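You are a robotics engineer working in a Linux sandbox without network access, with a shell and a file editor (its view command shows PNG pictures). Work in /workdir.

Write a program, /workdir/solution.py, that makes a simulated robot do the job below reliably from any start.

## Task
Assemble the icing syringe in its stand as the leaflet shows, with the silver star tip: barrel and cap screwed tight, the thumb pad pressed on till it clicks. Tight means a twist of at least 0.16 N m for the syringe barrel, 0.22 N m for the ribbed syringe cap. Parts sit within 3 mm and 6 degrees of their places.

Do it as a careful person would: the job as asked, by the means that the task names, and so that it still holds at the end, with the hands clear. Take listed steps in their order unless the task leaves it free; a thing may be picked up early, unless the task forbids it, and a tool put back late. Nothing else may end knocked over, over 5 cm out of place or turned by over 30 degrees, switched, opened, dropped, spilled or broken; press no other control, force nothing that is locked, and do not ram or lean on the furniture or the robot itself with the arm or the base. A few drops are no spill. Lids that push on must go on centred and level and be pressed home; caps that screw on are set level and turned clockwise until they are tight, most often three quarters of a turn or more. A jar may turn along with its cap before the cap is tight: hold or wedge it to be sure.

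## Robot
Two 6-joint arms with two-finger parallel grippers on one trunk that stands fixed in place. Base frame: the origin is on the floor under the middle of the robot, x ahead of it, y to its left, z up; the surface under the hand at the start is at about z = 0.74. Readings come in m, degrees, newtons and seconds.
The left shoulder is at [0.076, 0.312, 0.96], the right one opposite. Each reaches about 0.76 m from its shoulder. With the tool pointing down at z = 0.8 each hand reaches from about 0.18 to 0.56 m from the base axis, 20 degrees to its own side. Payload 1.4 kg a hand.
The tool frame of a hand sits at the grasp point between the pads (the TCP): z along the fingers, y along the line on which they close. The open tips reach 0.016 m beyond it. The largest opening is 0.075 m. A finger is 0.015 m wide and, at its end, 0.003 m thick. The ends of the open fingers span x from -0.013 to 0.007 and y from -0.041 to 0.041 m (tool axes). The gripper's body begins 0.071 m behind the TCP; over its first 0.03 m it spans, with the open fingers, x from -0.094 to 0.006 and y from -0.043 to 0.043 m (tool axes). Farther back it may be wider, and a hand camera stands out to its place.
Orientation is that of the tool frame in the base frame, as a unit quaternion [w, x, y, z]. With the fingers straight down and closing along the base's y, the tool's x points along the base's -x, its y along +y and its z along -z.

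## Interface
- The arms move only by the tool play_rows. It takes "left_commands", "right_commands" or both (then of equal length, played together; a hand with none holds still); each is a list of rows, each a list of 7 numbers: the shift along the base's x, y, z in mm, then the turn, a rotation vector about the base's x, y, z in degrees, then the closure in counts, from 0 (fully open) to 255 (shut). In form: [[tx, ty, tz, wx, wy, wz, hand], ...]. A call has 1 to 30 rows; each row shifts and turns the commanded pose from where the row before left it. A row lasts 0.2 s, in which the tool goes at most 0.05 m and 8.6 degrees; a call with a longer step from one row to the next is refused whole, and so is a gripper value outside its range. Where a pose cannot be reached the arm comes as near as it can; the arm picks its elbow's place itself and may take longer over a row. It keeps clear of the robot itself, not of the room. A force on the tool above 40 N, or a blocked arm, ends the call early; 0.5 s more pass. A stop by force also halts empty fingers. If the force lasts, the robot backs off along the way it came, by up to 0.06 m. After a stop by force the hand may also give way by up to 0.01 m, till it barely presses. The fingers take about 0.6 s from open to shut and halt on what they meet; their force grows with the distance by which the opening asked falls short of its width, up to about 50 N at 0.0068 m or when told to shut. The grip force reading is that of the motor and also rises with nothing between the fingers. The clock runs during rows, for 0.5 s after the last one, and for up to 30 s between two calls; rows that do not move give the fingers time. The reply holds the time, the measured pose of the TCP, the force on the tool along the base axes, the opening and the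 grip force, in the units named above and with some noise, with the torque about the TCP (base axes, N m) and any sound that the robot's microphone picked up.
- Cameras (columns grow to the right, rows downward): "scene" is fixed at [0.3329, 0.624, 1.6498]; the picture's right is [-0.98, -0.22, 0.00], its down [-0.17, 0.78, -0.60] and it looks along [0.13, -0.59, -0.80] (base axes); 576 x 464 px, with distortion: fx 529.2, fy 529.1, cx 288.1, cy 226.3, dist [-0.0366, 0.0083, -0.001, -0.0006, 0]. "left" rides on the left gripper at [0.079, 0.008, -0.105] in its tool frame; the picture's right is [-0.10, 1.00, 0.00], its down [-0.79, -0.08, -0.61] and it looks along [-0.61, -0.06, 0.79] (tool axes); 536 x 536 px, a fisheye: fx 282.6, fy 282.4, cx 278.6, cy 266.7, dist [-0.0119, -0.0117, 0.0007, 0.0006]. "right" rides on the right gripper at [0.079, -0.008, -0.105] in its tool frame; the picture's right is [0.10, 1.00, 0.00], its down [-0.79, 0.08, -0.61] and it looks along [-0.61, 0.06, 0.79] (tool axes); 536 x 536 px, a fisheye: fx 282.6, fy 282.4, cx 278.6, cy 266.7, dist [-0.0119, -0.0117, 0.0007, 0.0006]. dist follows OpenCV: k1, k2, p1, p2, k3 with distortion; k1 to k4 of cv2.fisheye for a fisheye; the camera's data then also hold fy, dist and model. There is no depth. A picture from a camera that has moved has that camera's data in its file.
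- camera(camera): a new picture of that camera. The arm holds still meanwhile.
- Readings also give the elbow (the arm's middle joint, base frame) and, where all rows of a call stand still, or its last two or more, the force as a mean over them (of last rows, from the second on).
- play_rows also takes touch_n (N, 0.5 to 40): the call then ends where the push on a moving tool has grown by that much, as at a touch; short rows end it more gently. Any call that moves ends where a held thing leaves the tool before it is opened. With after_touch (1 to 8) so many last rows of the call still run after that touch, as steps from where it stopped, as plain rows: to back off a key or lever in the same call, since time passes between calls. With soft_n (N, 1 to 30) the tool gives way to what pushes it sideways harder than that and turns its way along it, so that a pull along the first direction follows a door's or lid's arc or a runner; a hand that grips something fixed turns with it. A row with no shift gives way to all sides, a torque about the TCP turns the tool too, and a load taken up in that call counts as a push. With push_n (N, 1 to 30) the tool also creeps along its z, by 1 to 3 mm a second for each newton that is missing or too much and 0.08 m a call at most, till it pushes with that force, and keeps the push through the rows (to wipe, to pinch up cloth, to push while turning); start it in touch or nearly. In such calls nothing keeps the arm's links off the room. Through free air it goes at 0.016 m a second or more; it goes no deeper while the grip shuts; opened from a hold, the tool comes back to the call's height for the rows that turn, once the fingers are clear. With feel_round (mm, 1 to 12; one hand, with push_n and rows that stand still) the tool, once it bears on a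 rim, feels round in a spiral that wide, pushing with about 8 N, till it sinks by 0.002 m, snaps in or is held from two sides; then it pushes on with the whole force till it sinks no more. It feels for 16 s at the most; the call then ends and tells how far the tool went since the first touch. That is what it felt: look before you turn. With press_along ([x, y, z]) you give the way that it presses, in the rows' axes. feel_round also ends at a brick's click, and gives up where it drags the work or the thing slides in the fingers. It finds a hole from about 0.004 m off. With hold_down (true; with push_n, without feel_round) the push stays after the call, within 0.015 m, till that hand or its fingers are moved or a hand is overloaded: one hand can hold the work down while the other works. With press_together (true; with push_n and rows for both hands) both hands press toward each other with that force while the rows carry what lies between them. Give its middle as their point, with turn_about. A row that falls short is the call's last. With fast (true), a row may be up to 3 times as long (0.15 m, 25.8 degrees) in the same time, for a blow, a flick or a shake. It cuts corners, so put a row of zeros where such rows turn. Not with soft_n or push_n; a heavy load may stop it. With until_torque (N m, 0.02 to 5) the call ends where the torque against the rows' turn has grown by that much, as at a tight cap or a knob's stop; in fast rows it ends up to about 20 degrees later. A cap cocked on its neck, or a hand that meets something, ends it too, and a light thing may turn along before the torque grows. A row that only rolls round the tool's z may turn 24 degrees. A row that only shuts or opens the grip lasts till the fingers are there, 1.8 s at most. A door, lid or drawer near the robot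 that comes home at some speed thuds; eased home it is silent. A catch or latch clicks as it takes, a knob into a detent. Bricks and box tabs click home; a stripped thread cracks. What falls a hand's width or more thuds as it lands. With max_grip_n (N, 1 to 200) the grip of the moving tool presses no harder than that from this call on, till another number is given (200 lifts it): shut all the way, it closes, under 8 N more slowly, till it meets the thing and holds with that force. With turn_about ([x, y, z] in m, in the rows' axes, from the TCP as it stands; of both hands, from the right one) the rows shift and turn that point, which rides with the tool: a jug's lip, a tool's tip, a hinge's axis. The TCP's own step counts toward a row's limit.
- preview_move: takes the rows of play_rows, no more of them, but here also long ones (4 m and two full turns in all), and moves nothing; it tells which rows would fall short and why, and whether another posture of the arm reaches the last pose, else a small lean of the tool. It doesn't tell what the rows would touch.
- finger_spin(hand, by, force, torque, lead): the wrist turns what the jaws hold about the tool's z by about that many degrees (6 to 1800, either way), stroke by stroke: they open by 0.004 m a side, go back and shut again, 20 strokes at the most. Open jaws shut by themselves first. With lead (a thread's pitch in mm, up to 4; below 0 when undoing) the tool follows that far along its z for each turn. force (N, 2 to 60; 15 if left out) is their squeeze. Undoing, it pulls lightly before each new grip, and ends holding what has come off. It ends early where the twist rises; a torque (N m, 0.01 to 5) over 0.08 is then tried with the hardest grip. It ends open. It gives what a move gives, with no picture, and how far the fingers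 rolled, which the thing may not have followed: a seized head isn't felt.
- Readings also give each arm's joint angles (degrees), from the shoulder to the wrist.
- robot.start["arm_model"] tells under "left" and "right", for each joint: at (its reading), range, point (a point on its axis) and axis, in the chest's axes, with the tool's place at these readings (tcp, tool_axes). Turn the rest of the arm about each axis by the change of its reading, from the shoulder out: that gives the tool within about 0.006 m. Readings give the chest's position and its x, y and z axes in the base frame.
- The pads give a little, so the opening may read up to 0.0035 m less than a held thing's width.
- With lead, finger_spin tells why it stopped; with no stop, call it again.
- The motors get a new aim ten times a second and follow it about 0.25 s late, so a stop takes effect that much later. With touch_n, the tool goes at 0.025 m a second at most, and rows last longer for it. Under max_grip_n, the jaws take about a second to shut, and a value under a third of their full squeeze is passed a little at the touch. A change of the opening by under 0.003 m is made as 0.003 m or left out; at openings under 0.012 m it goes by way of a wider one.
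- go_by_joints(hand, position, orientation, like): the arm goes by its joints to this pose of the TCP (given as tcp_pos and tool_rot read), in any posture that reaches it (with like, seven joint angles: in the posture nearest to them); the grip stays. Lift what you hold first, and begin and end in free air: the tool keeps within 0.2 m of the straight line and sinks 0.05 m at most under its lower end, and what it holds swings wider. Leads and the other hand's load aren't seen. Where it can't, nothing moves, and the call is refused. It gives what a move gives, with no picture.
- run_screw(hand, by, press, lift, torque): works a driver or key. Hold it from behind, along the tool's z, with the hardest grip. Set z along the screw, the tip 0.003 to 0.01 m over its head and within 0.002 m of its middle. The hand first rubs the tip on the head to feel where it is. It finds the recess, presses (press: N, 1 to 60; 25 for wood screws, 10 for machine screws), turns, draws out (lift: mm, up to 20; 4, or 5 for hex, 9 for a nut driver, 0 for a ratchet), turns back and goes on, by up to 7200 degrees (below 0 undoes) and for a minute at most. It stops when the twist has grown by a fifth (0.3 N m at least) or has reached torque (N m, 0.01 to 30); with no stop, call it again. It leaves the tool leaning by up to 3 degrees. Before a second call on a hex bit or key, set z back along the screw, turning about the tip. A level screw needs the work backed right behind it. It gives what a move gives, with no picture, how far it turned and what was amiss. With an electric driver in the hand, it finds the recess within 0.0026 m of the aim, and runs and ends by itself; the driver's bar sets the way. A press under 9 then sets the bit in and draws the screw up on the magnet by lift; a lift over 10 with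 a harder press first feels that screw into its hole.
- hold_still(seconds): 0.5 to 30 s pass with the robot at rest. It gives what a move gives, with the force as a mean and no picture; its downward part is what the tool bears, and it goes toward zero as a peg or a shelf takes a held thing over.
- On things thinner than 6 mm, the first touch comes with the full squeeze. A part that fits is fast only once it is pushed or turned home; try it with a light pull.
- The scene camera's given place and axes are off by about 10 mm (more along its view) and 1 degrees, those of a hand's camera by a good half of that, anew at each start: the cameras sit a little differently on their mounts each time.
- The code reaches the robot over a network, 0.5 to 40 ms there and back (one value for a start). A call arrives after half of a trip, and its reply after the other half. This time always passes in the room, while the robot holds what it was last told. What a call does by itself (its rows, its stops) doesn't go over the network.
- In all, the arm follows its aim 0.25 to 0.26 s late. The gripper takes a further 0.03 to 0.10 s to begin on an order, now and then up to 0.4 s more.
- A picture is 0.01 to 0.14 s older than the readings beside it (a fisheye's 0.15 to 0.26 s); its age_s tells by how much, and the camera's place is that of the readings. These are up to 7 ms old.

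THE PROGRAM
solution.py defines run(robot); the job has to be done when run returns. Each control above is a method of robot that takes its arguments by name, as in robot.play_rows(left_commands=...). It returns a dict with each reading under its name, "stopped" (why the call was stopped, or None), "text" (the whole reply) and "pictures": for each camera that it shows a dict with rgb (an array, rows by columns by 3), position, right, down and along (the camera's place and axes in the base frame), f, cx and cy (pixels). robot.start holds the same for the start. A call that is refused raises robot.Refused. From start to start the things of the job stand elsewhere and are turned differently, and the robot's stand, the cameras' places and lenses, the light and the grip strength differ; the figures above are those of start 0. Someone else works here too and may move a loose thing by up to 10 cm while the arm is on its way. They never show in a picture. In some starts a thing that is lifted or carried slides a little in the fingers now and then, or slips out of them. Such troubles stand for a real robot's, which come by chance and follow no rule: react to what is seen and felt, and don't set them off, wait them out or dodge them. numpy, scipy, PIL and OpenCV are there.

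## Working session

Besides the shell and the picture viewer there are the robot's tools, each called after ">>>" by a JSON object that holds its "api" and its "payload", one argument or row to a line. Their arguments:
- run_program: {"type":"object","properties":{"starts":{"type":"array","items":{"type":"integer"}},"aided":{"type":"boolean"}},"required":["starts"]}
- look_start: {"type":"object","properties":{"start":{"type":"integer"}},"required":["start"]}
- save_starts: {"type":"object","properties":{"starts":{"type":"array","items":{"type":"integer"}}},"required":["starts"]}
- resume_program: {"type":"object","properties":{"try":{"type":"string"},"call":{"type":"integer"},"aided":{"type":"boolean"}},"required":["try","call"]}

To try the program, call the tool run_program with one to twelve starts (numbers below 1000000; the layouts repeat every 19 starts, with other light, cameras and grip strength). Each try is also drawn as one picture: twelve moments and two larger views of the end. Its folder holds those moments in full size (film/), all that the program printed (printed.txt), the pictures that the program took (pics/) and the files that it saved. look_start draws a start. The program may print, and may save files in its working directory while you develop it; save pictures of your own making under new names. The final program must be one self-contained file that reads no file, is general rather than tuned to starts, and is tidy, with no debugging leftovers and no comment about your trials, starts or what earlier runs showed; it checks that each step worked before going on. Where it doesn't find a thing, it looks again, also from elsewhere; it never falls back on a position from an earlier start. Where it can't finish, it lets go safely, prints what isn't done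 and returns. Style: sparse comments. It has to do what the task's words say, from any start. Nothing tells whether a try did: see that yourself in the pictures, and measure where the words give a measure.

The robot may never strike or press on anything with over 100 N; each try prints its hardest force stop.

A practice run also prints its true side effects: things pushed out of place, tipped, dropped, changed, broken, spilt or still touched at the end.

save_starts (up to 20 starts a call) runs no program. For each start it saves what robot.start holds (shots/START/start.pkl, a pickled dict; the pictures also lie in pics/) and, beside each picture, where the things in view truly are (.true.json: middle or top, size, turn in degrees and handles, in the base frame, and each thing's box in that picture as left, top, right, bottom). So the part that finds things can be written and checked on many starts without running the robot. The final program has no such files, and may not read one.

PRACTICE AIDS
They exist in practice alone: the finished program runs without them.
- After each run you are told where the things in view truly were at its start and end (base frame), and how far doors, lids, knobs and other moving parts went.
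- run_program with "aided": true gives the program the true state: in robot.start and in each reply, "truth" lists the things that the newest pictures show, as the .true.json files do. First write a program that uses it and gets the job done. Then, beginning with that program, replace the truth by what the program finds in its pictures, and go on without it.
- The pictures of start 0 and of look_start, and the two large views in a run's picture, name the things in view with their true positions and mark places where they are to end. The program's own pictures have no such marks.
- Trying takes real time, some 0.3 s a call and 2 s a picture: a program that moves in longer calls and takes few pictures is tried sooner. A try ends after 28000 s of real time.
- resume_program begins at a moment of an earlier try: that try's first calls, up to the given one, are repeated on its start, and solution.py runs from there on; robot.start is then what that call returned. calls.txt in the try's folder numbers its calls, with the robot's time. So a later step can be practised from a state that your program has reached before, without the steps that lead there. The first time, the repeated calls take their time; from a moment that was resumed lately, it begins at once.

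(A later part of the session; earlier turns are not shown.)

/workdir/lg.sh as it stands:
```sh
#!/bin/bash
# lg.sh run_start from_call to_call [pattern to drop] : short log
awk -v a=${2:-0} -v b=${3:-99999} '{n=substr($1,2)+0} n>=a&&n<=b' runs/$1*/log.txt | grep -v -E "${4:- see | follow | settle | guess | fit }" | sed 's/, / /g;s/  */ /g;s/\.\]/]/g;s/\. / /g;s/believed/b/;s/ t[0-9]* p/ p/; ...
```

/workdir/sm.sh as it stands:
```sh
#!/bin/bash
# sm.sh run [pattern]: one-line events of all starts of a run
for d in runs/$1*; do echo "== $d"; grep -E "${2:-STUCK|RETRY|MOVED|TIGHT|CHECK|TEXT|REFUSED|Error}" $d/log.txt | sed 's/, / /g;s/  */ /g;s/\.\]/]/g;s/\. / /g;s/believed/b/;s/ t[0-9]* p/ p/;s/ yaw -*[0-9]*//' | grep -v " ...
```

>>> {"api": "run_program", "payload": {
  "starts": [2,6,10,13,15,16],
  "aided": true
}}

```text
start 2: the program ran to its end; ended at 944 s after 582 calls; force stops 0; side effects: none; picture: runs/043_start2/film.png
truly, at the start (base frame, m): syringe stand middle [0.522, -0.05, 0.782], turned -90.0 degrees; six-sided syringe nose middle [0.557, 0.078, 0.765], turned 31.0 degrees; collared star tip middle [0.485, 0.127, 0.776], turned -13.0 degrees; chilled buttercream roll middle [0.519, 0.369, 0.771], turned -7.0 degrees; syringe plunger middle [0.382, -0.202, 0.751], turned 107.0 degrees; winged finger grip middle [0.547, -0.251, 0.754], turned -30.0 degrees; syringe barrel middle [0.457, 0.281, 0.772], turned -90.0 degrees; ribbed syringe cap middle [0.59, -0.465, 0.754], turned -15.0 degrees; thumb pad middle [0.436, -0.313, 0.75], turned 123.0 degrees; syringe parts board middle [0.522, -0.05, 0.763], turned -90.0 degrees; collared plain tip middle [0.522, 0.187, 0.781], turned -90.0 degrees; syringe leaflet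 middle [0.763, -0.245, 0.873], turned -92.0 degrees
truly, at the end (base frame, m): syringe stand middle [0.263, -0.045, 0.772], turned -46.0 degrees; six-sided syringe nose middle [0.263, -0.045, 0.811], turned 13.0 degrees; collared star tip middle [0.263, -0.045, 0.808], turned -73.0 degrees; chilled buttercream roll middle [0.263, -0.046, 0.866], turned -64.0 degrees; syringe plunger middle [0.263, -0.045, 0.939], turned -50.0 degrees; winged finger grip middle [0.263, -0.045, 0.913], turned -18.0 degrees; syringe barrel middle [0.263, -0.045, 0.872], turned -100.0 degrees; ribbed syringe cap middle [0.263, -0.045, 0.926], turned 169.0 degrees; thumb pad middle [0.263, -0.045, 0.983], turned -134.0 degrees; collared plain tip middle [0.522, 0.187, 0.78], turned -90.0 degrees
ALL IN PLACE

start 6: the program ran to its end; ended at 1134 s after 588 calls; force stops 0; side effects: none; picture: runs/043_start6/film.png
truly, at the start (base frame, m): syringe stand middle [0.524, -0.106, 0.782], turned 89.0 degrees; six-sided syringe nose middle [0.484, 0.183, 0.76], turned -179.0 degrees; collared star tip middle [0.511, 0.097, 0.776], turned 53.0 degrees; chilled buttercream roll middle [0.55, 0.274, 0.781], turned -130.0 degrees; syringe plunger middle [0.638, -0.204, 0.792], turned -35.0 degrees; winged finger grip middle [0.496, -0.291, 0.753], turned -79.0 degrees; syringe barrel middle [0.629, 0.321, 0.769], turned 142.0 degrees; ribbed syringe cap middle [0.572, -0.4, 0.758], turned -90.0 degrees; thumb pad middle [0.608, -0.541, 0.75], turned -35.0 degrees
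truly, at the end (base frame, m): syringe stand middle [0.309, -0.073, 0.772], turned 106.0 degrees; six-sided syringe nose middle [0.332, 0.145, 0.762], turned 94.0 degrees; collared star tip middle [0.355, 0.146, 0.759], turned 149.0 degrees; chilled buttercream roll middle [0.413, 0.151, 0.761], turned -86.0 degrees; syringe plunger middle [0.515, 0.031, 0.756], turned 66.0 degrees; winged finger grip middle [0.311, -0.071, 0.808], turned 0.0 degrees; syringe barrel middle [0.393, 0.149, 0.762], turned -86.0 degrees; ribbed syringe cap middle [0.572, -0.4, 0.758], turned -90.0 degrees; thumb pad middle [0.608, -0.541, 0.75], turned -35.0 degrees
NOT DONE grip the grip was not found
OFF: nose[ 23. 218. -49.] tip[ 46. 219. -49.] barrel[  84.  222. -110.] roll[ 104.  224. -105.] plunger[ 206.  104. -183.] grip[   2.    2. -105.] cap[ 263. -327. -168.] pad[ 299. -468. -233.]

start 10: the program ran to its end; ended at 907 s after 529 calls; force stops 0; side effects: none; picture: runs/043_start10/film.png
truly, at the start (base frame, m): syringe stand middle [0.515, 0.023, 0.782], turned -157.0 degrees; six-sided syringe nose middle [0.48, 0.19, 0.76], turned 115.0 degrees; collared star tip middle [0.61, 0.205, 0.776], turned -13.0 degrees; chilled buttercream roll middle [0.553, 0.345, 0.781], turned 116.0 degrees; syringe plunger middle [0.536, -0.095, 0.792], turned 20.0 degrees; winged finger grip middle [0.572, -0.253, 0.754], turned -30.0 degrees; syringe barrel middle [0.612, 0.463, 0.762], turned -73.0 degrees; ribbed syringe cap middle [0.488, -0.391, 0.755], turned -35.0 degrees; thumb pad middle [0.63, -0.465, 0.753], turned 159.0 degrees; collared plain tip middle [0.572, 0.187, 0.781], turned -90.0 degrees
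truly, at the end (base frame, m): syringe stand middle [0.312, -0.079, 0.772], turned 179.0 degrees; six-sided syringe nose middle [0.312, -0.079, 0.811], turned -62.0 degrees; collared star tip middle [0.311, -0.079, 0.808], turned -56.0 degrees; chilled buttercream roll middle [0.312, -0.079, 0.866], turned 72.0 degrees; syringe plunger middle [0.311, -0.079, 0.939], turned 35.0 degrees; winged finger grip middle [0.312, -0.079, 0.913], turned 29.0 degrees; syringe barrel middle [0.312, -0.079, 0.872], turned 133.0 degrees; ribbed syringe cap middle [0.312, -0.079, 0.926], turned -62.0 degrees; thumb pad middle [0.311, -0.079, 0.983], turned -33.0 degrees; collared plain tip middle [0.572, 0.187, 0.78], turned -90.0 degrees
ALL IN PLACE

start 13: the program ran to its end; ended at 1822 s after 1557 calls; force stops 0; side effects: syringe barrel is still touched; picture: runs/043_start13/film.png
truly, at the start (base frame, m): syringe stand middle [0.502, 0.077, 0.782], turned 85.0 degrees; six-sided syringe nose middle [0.591, 0.27, 0.765], turned -168.0 degrees; collared star tip middle [0.619, 0.197, 0.749], turned -128.0 degrees; chilled buttercream roll middle [0.466, 0.479, 0.781], turned -60.0 degrees; syringe plunger middle [0.379, 0.275, 0.751], turned 79.0 degrees; winged finger grip middle [0.45, -0.058, 0.754], turned -86.0 degrees; syringe barrel middle [0.55, 0.456, 0.772], turned 139.0 degrees; ribbed syringe cap middle [0.534, -0.236, 0.758], turned -22.0 degrees; thumb pad middle [0.545, -0.314, 0.751], turned -28.0 degrees; collared plain tip middle [0.522, 0.337, 0.781], turned -90.0 degrees; syringe parts board middle [0.522, 0.1, 0.763], turned -90.0 degrees
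truly, at the end (base frame, m): syringe stand middle [0.266, -0.038, 0.772], turned 63.0 degrees; six-sided syringe nose middle [0.276, 0.425, 0.874], turned -172.0 degrees; collared star tip middle [0.276, 0.425, 0.871], turned -40.0 degrees; chilled buttercream roll middle [0.51, 0.489, 0.766], turned -80.0 degrees; syringe plunger middle [0.379, 0.275, 0.751], turned 79.0 degrees; winged finger grip middle [0.45, -0.058, 0.754], turned -86.0 degrees; syringe barrel middle [0.275, 0.424, 0.944], turned -142.0 degrees; ribbed syringe cap middle [0.534, -0.236, 0.758], turned -22.0 degrees; thumb pad middle [0.545, -0.314, 0.751], turned -28.0 degrees; collared plain tip middle [0.522, 0.337, 0.78], turned -90.0 degrees
NOT DONE barrel the barrel does not go in
OFF: nose[ 10. 463.  63.] tip[ 10. 463.  63.] barrel[  9. 462.  72.] roll[ 244.  527. -100.] plunger[ 113.  313. -188.] grip[ 184.  -20. -159.] cap[ 268. -198. -168.] pad[ 279. -276. -232.]

start 15: the program ran to its end; ended at 949 s after 548 calls; force stops 0; side effects: none; picture: runs/043_start15/film.png
truly, at the start (base frame, m): syringe stand middle [0.522, 0.05, 0.782], turned -90.0 degrees; six-sided syringe nose middle [0.442, 0.283, 0.762], turned 87.0 degrees; collared star tip middle [0.406, 0.335, 0.749], turned 82.0 degrees; chilled buttercream roll middle [0.507, 0.498, 0.756], turned 179.0 degrees; syringe plunger middle [0.582, -0.053, 0.792], turned -46.0 degrees; winged finger grip middle [0.463, -0.224, 0.754], turned -30.0 degrees; syringe barrel middle [0.588, 0.361, 0.772], turned -133.0 degrees; ribbed syringe cap middle [0.581, -0.257, 0.758], turned -142.0 degrees; thumb pad middle [0.584, -0.362, 0.751], turned 75.0 degrees; collared plain tip middle [0.522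, 0.287, 0.781], turned -90.0 degrees
truly, at the end (base frame, m): syringe stand middle [0.274, -0.04, 0.772], turned -136.0 degrees; six-sided syringe nose middle [0.274, -0.04, 0.811], turned 163.0 degrees; collared star tip middle [0.275, -0.04, 0.808], turned 93.0 degrees; chilled buttercream roll middle [0.275, -0.039, 0.866], turned -118.0 degrees; syringe plunger middle [0.274, -0.039, 0.939], turned -34.0 degrees; winged finger grip middle [0.274, -0.04, 0.913], turned 13.0 degrees; syringe barrel middle [0.274, -0.04, 0.872], turned 112.0 degrees; ribbed syringe cap middle [0.274, -0.04, 0.926], turned 56.0 degrees; thumb pad middle [0.274, -0.039, 0.983], turned -120.0 degrees; collared plain tip middle [0.522, 0.287, 0.781], turned -90.0 degrees
ALL IN PLACE

start 16: the program ran to its end; ended at 1001 s after 583 calls; force stops 0; side effects: none; picture: runs/043_start16/film.png
truly, at the start (base frame, m): syringe stand middle [0.608, -0.046, 0.78], turned -80.0 degrees; six-sided syringe nose middle [0.462, 0.115, 0.765], turned -138.0 degrees; collared star tip middle [0.599, 0.048, 0.766], turned -5.0 degrees; chilled buttercream roll middle [0.46, 0.241, 0.781], turned -129.0 degrees; syringe plunger middle [0.58, 0.144, 0.792], turned -56.0 degrees; winged finger grip middle [0.479, -0.241, 0.754], turned -144.0 degrees; syringe barrel middle [0.581, 0.325, 0.772], turned 5.0 degrees; ribbed syringe cap middle [0.556, -0.353, 0.758], turned -17.0 degrees; thumb pad middle [0.44, -0.339, 0.751], turned -118.0 degrees; collared plain tip middle [0.522, 0.187, 0.781], turned -90.0 degrees; syringe parts board middle [0.522, -0.05, 0.763], turned -90.0 degrees
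truly, at the end (base frame, m): syringe stand middle [0.289, -0.041, 0.772], turned -30.0 degrees; six-sided syringe nose middle [0.289, -0.041, 0.811], turned 29.0 degrees; collared star tip middle [0.288, -0.041, 0.808], turned -49.0 degrees; chilled buttercream roll middle [0.289, -0.04, 0.866], turned -164.0 degrees; syringe plunger middle [0.289, -0.041, 0.939], turned -99.0 degrees; winged finger grip middle [0.289, -0.04, 0.913], turned -90.0 degrees; syringe barrel middle [0.289, -0.041, 0.872], turned 128.0 degrees; ribbed syringe cap middle [0.289, -0.041, 0.926], turned 1.0 degrees; thumb pad middle [0.289, -0.041, 0.983], turned 5.0 degrees; collared plain tip middle [0.522, 0.187, 0.78], turned -90.0 degrees
ALL IN PLACE
```

```bash
cd /workdir; N=12 ./sm.sh 043 "STUCK|RETRY|MOVED|TIGHT|TEXT" 125
```

```text
== runs/043_start10
c246 p55 TIGHT barrel 3.034 0.67 0.07
c471 p93 TIGHT cap 3.051 0.78 0.07
c522 p106 TEXT play_rows None heard: snap
c529 t907 p106  ALL IN PLACE
== runs/043_start13
c39 p15 TEXT go_by_joints stopped (left hand): the held thing left the tool; the commanded pose is now the measured one stopp
c40 p15 STUCK the left arm cannot go straight on
c255 p68 RETRY barrel [-1.2 -0.4 15.0 | 0.4 -0.3 -1.9]
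c288 p71 RETRY barrel [-1.0 -0.0 15.6 | -0.2 -0.2 -1.9]
c321 p74 RETRY barrel [-0.8 0.3 14.8 | 0.3 -0.5 -1.5]
c354 p77 RETRY barrel [-1.2 -0.1 15.5 | 0.1 -0.1 -1.3]
c387 p80 RETRY barrel [-0.6 0.5 14.9 | 0.1 -0.0 -1.3]
c420 p83 RETRY barrel [-0.7 0.3 15.4 | -0.2 -0.1 -1.6]
c453 p86 RETRY barrel [-0.7 0.1 15.7 | -0.1 -0.3 -1.7]
c486 p89 RETRY barrel [0.4 1.4 13.6 | 0.3 -0.3 -1.7]
c519 p92 RETRY barrel [-0.2 0.8 15.5 | -0.4 -0.1 -1.5]
c521 p93 STUCK the barrel does not go in
c1557 t1822 p272  OFF: nose[ 10. 463.  63.] tip[ 10. 463.  6
== runs/043_start15
c241 p54 TIGHT barrel 3.03 0.73 0.085
c462 p93 TIGHT cap 3.055 0.71 0.085
c479 p99 STUCK the cap is not where it was
c540 p116 TEXT play_rows None heard: snap
c548 t949 p116  ALL IN PLACE
== runs/043_start16
c271 p55 TIGHT barrel 3.052 0.73 0.09
c338 p73 MOVED [9.2 19.0 0.4 | 0.2 0.0 -1.3]
c342 p74 STUCK the grip is not where it was
c525 p103 TIGHT cap 3.06 0.7 0.09
c575 p116 TEXT play_rows None heard: snap
c583 t1001 p116  ALL IN PLACE
== runs/043_start2
c274 p55 TIGHT barrel 3.034 0.59 0.08
c521 p100 TIGHT cap 3.048 0.48 0.07
c574 p113 TEXT play_rows None heard: snap
c582 t944 p113  ALL IN PLACE
== runs/043_start6
c161 p43 MOVED [0.3 0.5 -21.4 | -47.0 173.6 -0.1]
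c166 p44 MOVED [-1.2 1.0 -29.6 | -47.2 173.7 0.7]
c274 p57 TIGHT barrel 3.022 0.45 0.08
c366 p81 RETRY grip [-1.9 -1.1 9.3 | -7.8 12.2 -5.7]
c368 p82 STUCK the grip does not go in
c376 p82 TEXT play_rows None heard: thud
c418 p93 TEXT play_rows None heard: thud
c427 p96 STUCK the grip is not in the stand
c466 p108 STUCK the grip was not found
c503 p119 STUCK the grip was not found
c538 p129 STUCK the grip was not found
c577 p141 STUCK the grip was not found
c588 t1134 p141  OFF: nose[ 23. 218. -49.] tip[ 46. 219. -49
```

```bash
cd /workdir && for s in 2 6 10 15 16; do grep -E "turned|TIGHT" runs/043_start$s/log.txt | awk '{if($4=="TIGHT"){print a,b,c,d; } else {a=b;b=c;c=d;d=$5":"$6"("$14")"}}'; done; N=26 W=170 ./lg.sh 043_start6 340 378; N=24 W=170 ./lg.sh 043_start13 196 258 " see | follow | settle | guess | fit | watch"
```

```text
2.967:0.18(barrel) 2.991:0.23(barrel) 3.014:0.35(barrel) 3.034:0.59(barrel)
2.972:0.09(cap) 2.998:0.07(cap) 3.024:0.13(cap) 3.048:0.48(cap)
2.951:0.13(barrel) 2.976:0.25(barrel) 3:0.31(barrel) 3.022:0.45(barrel)
2.965:0.16(barrel) 2.989:0.29(barrel) 3.013:0.3(barrel) 3.034:0.67(barrel)
2.974:0.06(cap) 3.001:0.07(cap) 3.028:0.37(cap) 3.051:0.78(cap)
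2.965:0.21(barrel) 2.988:0.3(barrel) 3.009:0.35(barrel) 3.03:0.73(barrel)
2.98:0.08(cap) 3.007:0.09(cap) 3.033:0.33(cap) 3.055:0.71(cap)
2.987:0.27(barrel) 3.01:0.35(barrel) 3.031:0.36(barrel) 3.052:0.73(barrel)
2.994:0.11(cap) 3.017:0.1(cap) 3.041:0.37(cap) 3.06:0.7(cap)
c342 p74 watch stand 0.9135 319
c342 p74 CHECK plunger 0.6201 224.8 0 [-0.5 -0.2 0.5 | -0.4 0.4 -0.0] plunger true [ 0 0 199] tilt 0 b [0.0 0.4 199.5]
c342 p74 DONE plunger plunger true [ 0 0 199] tilt 0 b [0.0 0.4 199.5]
c342 p74 === checkpoint grip
c342 p74 pick grip right 1.631 beta 12 [0.0015 0.0015 0.0178]
c345 p75 watch grip 0.8042 228.6
c347 p76 watch grip 0.8098 235
c349 p77 watch grip 0.82 227.1
c351 p77 settled [0.8 0.6 1.1 | -0.1 -0.7 0.5]
c352 p77 gap 0.0502 0.051 21.8
c354 p78 watch grip 0.8288 187.4
c354 p78 in hand [0.9 0.0 0.3 | 0.5 0.6 1.1] gap 0.0502 up 0.02998
c354 p78 place True 0.6623
c356 p79 watch grip 0.7579 187.4
c356 p79 watch stand 0.8801 274.5
c358 p80 watch grip 0.7518 173.5
c358 p80 watch stand 0.9295 333.8
c361 p80 above [-0.1 0.2 3.6 | 0.4 -0.4 -0.1] grip true [ 1 1 194] tilt 1 b [-0.4 0.3 196.1]
c362 p80 landed [-0.5 0.2 -0.9 | -0.2 0.1 -0.0] grip true [ 1 0 190] tilt 6 b [-0.7 0.3 191.6]
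c363 p80 lowered 0.1821 [0.3 -0.7 2.5 | -0.1 -0.1 -0.2] 4.2 grip true [ 1 0 187] tilt 16 b [0.1 -0.6 189.0]
c364 p80 lowered 0.1771 [-1.0 1.4 6.0 | -0.1 -0.1 0.2] 10.8 grip true [ 1 0 186] tilt 16 b [-1.2 1.5 187.6]
c366 p81 watch grip 0.7825 176.4
c366 p81 wriggled [-1.9 -1.1 7.3 | -7.8 12.2 -5.7] grip true [ 1 0 186] tilt 14 b [-1.0 -0.3 188.7]
c366 p81 RETRY grip [-1.9 -1.1 9.3 | -7.8 12.2 -5.7]
c368 p82 watch grip 0.803 177.4
c368 p82 watch stand 0.8323 331.1
c197 p57 settled [1.0 -0.9 1.2 | -1.0 -1.6 -1.2]
c198 p57 gap 0.0433 0.044 21.1
c200 p58 in hand [1.6 0.5 1.7 | -0.6 0.4 -0.5] gap 0.0433 up 0.02743
c200 p58 place False 2.554
c206 p60 down [1.2 0.7 -1.4 | 0.1 -0.5 0.2]
c210 p61 left [0.7 0.2 -0.3 | -0.4 -0.6 0.2]
c210 p61 pick barrel left 0.525 beta 0 [0 0 0.0629]
c218 p64 settled [0.2 1.4 0.6 | -0.0 -0.2 0.1]
c219 p64 gap 0.0433 0.044 22.8
c221 p65 in hand [0.9 0.0 0.4 | -0.1 0.4 -0.0] gap 0.0433 up 0.03022
c221 p65 place True 0.3305
c251 p67 above [-1.8 -2.1 15.0 | -0.1 1.2 -0.2] barrel true [ 0 -1 141] tilt 1 b [-0.8 -1.8 157.0]
c252 p67 landed [-1.6 -1.6 13.5 | 0.2 1.3 -0.1] barrel true [ 0 -2 141] tilt 1 b [-0.5 -1.6 155.5]
c253 p67 lowered 0.09448 [-1.7 -1.6 6.4 | -0.6 0.3 0.0] 2 barrel true [ -1 -1 141] tilt 0 b [-1.6 -0.8 156.9]
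c255 p68 wriggled [-1.2 -0.4 5.4 | 0.4 -0.3 -1.9] barrel true [ -1 -1 141] tilt 1 b [-1.7 -0.6 155.8]
c255 p68 RETRY barrel [-1.2 -0.4 15.0 | 0.4 -0.3 -1.9]
```

```bash
cd /workdir && grep -h -E " guess barrel" runs/043_start6/log.txt | head -10 | cut -c1-100; grep -E "guess barrel|watch barrel" runs/043_start13/log.txt | awk '$3=="p66"||$3=="p67"' | cut -c1-110; grep -E "watch cap" runs/04[23]_start*/log.txt | awk '{print $1,$6,$7}' | sed 's/runs.//;s/.log.txt:/ /' | awk '{a[$1]=a[$1]" "substr($3,1,4)"/"int($4)} END{for(k in a)print k,substr(a[k],length(a[k])-37)}'; for d in runs/04[23]*; do grep -E "(above|landed|lowered|wriggled).*grip true" $d/log.txt | head -4 | sed 's/, / /g;s/\. / /g;s/\.\]/]/g;s/  */ /g;s/ yaw -*[0-9]*//;s/| .*\] \([-0-9. ]*\)grip/] \1/;s/believed.*//;s/^c[0-9]* t[0-9]* p[0-9]* //;s/lowered [0-9.]*/low/;s/true//' | tr '\n' ';' | cut -c1-230; echo; done
```

```text
c134 t205 p36        guess barrel 0.5802 0.3782 600.7 [0.4 -0.2 -2.1 | 0.3 -0.6 -0.0]
c134 t205 p36        guess barrel 0.5802 0.3791 608.5 [0.1 -0.7 -1.5 | -0.2 -0.1 -0.3]
c134 t205 p36        guess barrel 0.5802 0.4597 603.3 [-2.8 3.5 -0.1 | -0.8 -0.3 -0.5]
c134 t205 p36        guess barrel 0.5802 0.4597 591.2 [-2.2 3.9 -1.4 | -0.0 -0.1 -0.4]
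c134 t205 p36        guess barrel 0.5802 0.379 609 [-2.6 3.6 0.0 | -0.7 -0.5 -0.5]
c148 t227 p40        guess barrel 0.1286 0.6382 609.7 [9.7 -9.3 0.2 | -5.1 -5.2 -0.1]
c148 t227 p40        guess barrel 0.1286 0.6432 606.6 [-0.3 0.8 -0.4 | 0.6 0.4 0.0]
c148 t227 p40        guess barrel 0.1286 0.638 611.7 [2.0 -1.6 0.0 | 0.5 0.4 0.0]
c148 t227 p40        guess barrel 0.1286 0.5279 556 [0.8 -0.3 -0.2 | 0.5 0.4 0.0]
c148 t227 p40        guess barrel 0.1286 0.5231 559.7 [-2.3 2.8 -0.2 | 0.6 0.4 0.0]
c224 t389 p66        guess barrel 0.1237 0.2287 421.4 [0.0 0.0 -0.0 | -0.0 0.0 -0.0]
c224 t389 p66        guess barrel 0.1237 0.2383 385.7 [0.0 -0.0 0.0 | 0.0 -0.0 0.0]
c224 t389 p66        guess barrel 0.1237 0.2491 422.2 [0.0 -0.0 0.0 | 0.0 -0.0 0.0]
c224 t389 p66        guess barrel 0.1237 0.2476 393.3 [0.0 0.0 0.0 | 0.0 -0.0 0.0]
c224 t389 p66        guess barrel 0.1237 0.2518 431.7 [0.0 -0.0 0.0 | 0.0 -0.0 0.0]
c224 t389 p66        guess barrel 0.1237 0.4328 473.2 [-0.5 -0.7 0.4 | -0.2 0.2 0.0]
c224 t389 p66     watch barrel 0.6658 473.2
c238 t402 p67        guess barrel 0.4288 0.4221 469 [-0.1 -0.1 0.1 | -0.1 0.1 0.0]
c238 t402 p67        guess barrel 0.4288 0.5519 490.9 [0.3 0.5 0.5 | 0.4 -0.2 0.0]
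c238 t402 p67        guess barrel 0.4288 0.2629 427 [-0.0 -0.0 0.0 | -0.0 0.0 -0.0]
c238 t402 p67        guess barrel 0.4288 0.2419 423.1 [-0.0 0.0 0.0 | -0.0 0.0 -0.0]
c238 t402 p67        guess barrel 0.4288 0.4221 469 [-0.1 -0.1 0.1 | -0.1 0.1 0.0]
c238 t402 p67        guess barrel 0.4288 0.2634 451.2 [-0.0 -0.0 0.0 | 0.0 0.0 -0.0]
c238 t402 p67     watch barrel 0.6597 472.9
042_start7 .45/96 0.45/83 0.45/95 0.44/88 0.45/95
042_start9 /152 0.71/153 0.67/122 0.52/88 0.47/95
043_start2 73 0.70/173 0.71/173 0.61/103 0.46/109
043_start10 /172 0.64/172 0.66/171 0.46/89 0.51/87
043_start15 /174 0.71/174 0.24/91 0.46/67 0.57/100
042_start14 152 0.70/152 0.61/117 0.56/93 0.62/109
043_start16 /175 0.67/175 0.70/175 0.47/85 0.55/92
above [-0.1 0.1 3.9 ]   [ 0 0 194] tilt 1 ;landed [-0.4 -0.8 -4.1 ]   [ -1 0 186] tilt 1 ;low [-0.2 -0.2 -2.0 ] 1.3   [ 0 0 179] tilt 1 ;low [-0.3 -0.5 0.3 ] 1   [ 0 0 177] tilt 1 ;

above [0.4 0.6 3.1 ]   [ 1 1 194] tilt 1 ;landed [0.4 0.1 -0.9 ]   [ 1 1 190] tilt 6 ;low [0.7 -0.6 5.1 ] 3.8   [ 1 1 190] tilt 6 ;wriggled [-1.1 0.8 2.8 ]   [ 0 0 187] tilt 7 ;

above [0.4 0.2 4.5 ]   [ 1 0 195] tilt 1 ;landed [-0.2 -0.6 -3.4 ]   [ 1 0 188] tilt 3 ;low [-0.5 0.2 0.7 ] 0.5   [ 1 0 183] tilt 2 ;low [0.6 -1.4 -2.6 ] 1.6   [ 1 0 176] tilt 3 ;


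above [-0.4 0.6 4.4 ]   [ 0 1 195] tilt 1 ;landed [-1.6 -0.3 -5.4 ]   [ -1 0 186] tilt 3 ;low [0.2 -0.4 -0.2 ] 0.9   [ 0 0 179] tilt 3 ;low [-1.8 0.7 -1.0 ] 1.6   [ 0 0 177] tilt 3 ;

above [0.3 -0.1 2.7 ]   [ 1 1 193] tilt 1 ;landed [-0.8 -1.0 -6.2 ]   [ 0 0 184] tilt 1 ;low [-0.9 -0.6 0.3 ] 2   [ 0 0 179] tilt 0 ;low [-0.0 -0.8 0.6 ] 0.4   [ 0 0 178] tilt 0 ;

above [-0.3 0.3 3.2 ]   [ 0 1 194] tilt 0 ;landed [-0.8 -0.7 -6.2 ]   [ 0 0 185] tilt 2 ;low [0.2 -1.0 -0.5 ] 1.7   [ 0 0 179] tilt 2 ;low [-1.2 0.3 -1.4 ] 0.6   [ 0 0 177] tilt 2 ;


above [0.0 0.5 3.5 ]   [ 2 2 194] tilt 2 ;landed [-0.7 0.1 -0.1 ]   [ 1 1 190] tilt 4 ;low [-0.1 -0.3 4.9 ] 5.6   [ 1 1 190] tilt 4 ;wriggled [-0.9 -1.8 -0.2 ]   [ 1 0 184] tilt 5 ;

above [0.6 1.6 3.5 ]   [ -1 3 194] tilt 1 ;landed [-0.0 1.0 1.3 ]   [ 0 1 193] tilt 0 ;low [0.9 -0.4 5.1 ] 5.5   [ 0 0 193] tilt 1 ;wriggled [0.7 -0.8 0.2 ]   [ -1 1 186] tilt 1 ;

above [-0.3 0.4 4.2 ]   [ 0 1 194] tilt 2 ;landed [-0.9 -0.6 -3.9 ]   [ -1 1 187] tilt 3 ;low [0.6 -0.1 1.3 ] 1.4   [ 0 1 182] tilt 3 ;low [-0.6 -0.3 -0.2 ] 0.4   [ 0 1 177] tilt 3 ;

above [-0.1 0.2 3.6 ]   [ 1 1 194] tilt 1 ;landed [-0.5 0.2 -0.9 ]   [ 1 0 190] tilt 6 ;low [0.3 -0.7 2.5 ] 4.2   [ 1 0 187] tilt 16 ;low [-1.0 1.4 6.0 ] 10.8   [ 1 0 186] tilt 16 ;
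```

```bash
cd /workdir && ls && wc -l src/*.py && cat solution.py
```

```text
__pycache__
board.pkl
bundle.pkl
dims.json
dv.py
ed.py
ex.py
kin.py
lg.sh
models.py
mont.py
off.py
ov.py
ovm.py
pics
pl.py
runs
rv.py
shots
sm.sh
sol_dev.py
solution.py
src
src_v1
src_v2
src_v3
start0
sv.py
t1.py
t10.py
t11.py
t12.py
t13.py
t14.py
t15.py
t16.py
t17.py
t18.py
t19.py
t2.py
t20.py
t3.py
t4.py
t5.py
t6.py
t7.py
t8.py
t9.py
t_board.py
t_bundle.py
t_dims.py
t_finger.py
t_show.py
truth.py
v
   190 src/arm.py
   156 src/belief.py
    71 src/chain.py
    98 src/devlog.py
   128 src/find.py
    95 src/geo.py
   199 src/grasp.py
    82 src/hand.py
   375 src/job.py
    26 src/lens.py
    50 src/parts.py
   101 src/route.py
   156 src/scene.py
   120 src/shape.py
   116 src/view.py
   171 src/work.py
  2134 total
import sys,os
os.environ['OMP_NUM_THREADS']=os.environ['OPENBLAS_NUM_THREADS']='1'
sys.path[:0]=['/workdir/src']
from devlog import *
from job import *
import job
FROM=None;UPTO='pad'
def run(robot):
    robot=begin(robot);names=list(SEATS)
    if FROM: w=restore('/workdir/runs/%s/ck_%s.pkl'%FROM,robot);names=names[names.index(FROM[1]):]
    else: w=Dev.job=Job(robot)
    try:
        for n in names[:names.index(UPTO)+1]:
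            checkpoint(w,n);w.do(n);note('DONE',n,tru(w.scene,n))
    except Stuck as e: print('NOT DONE',n,e);note('GAVE UP',n,e)
    w.finish();print(final(w))
```

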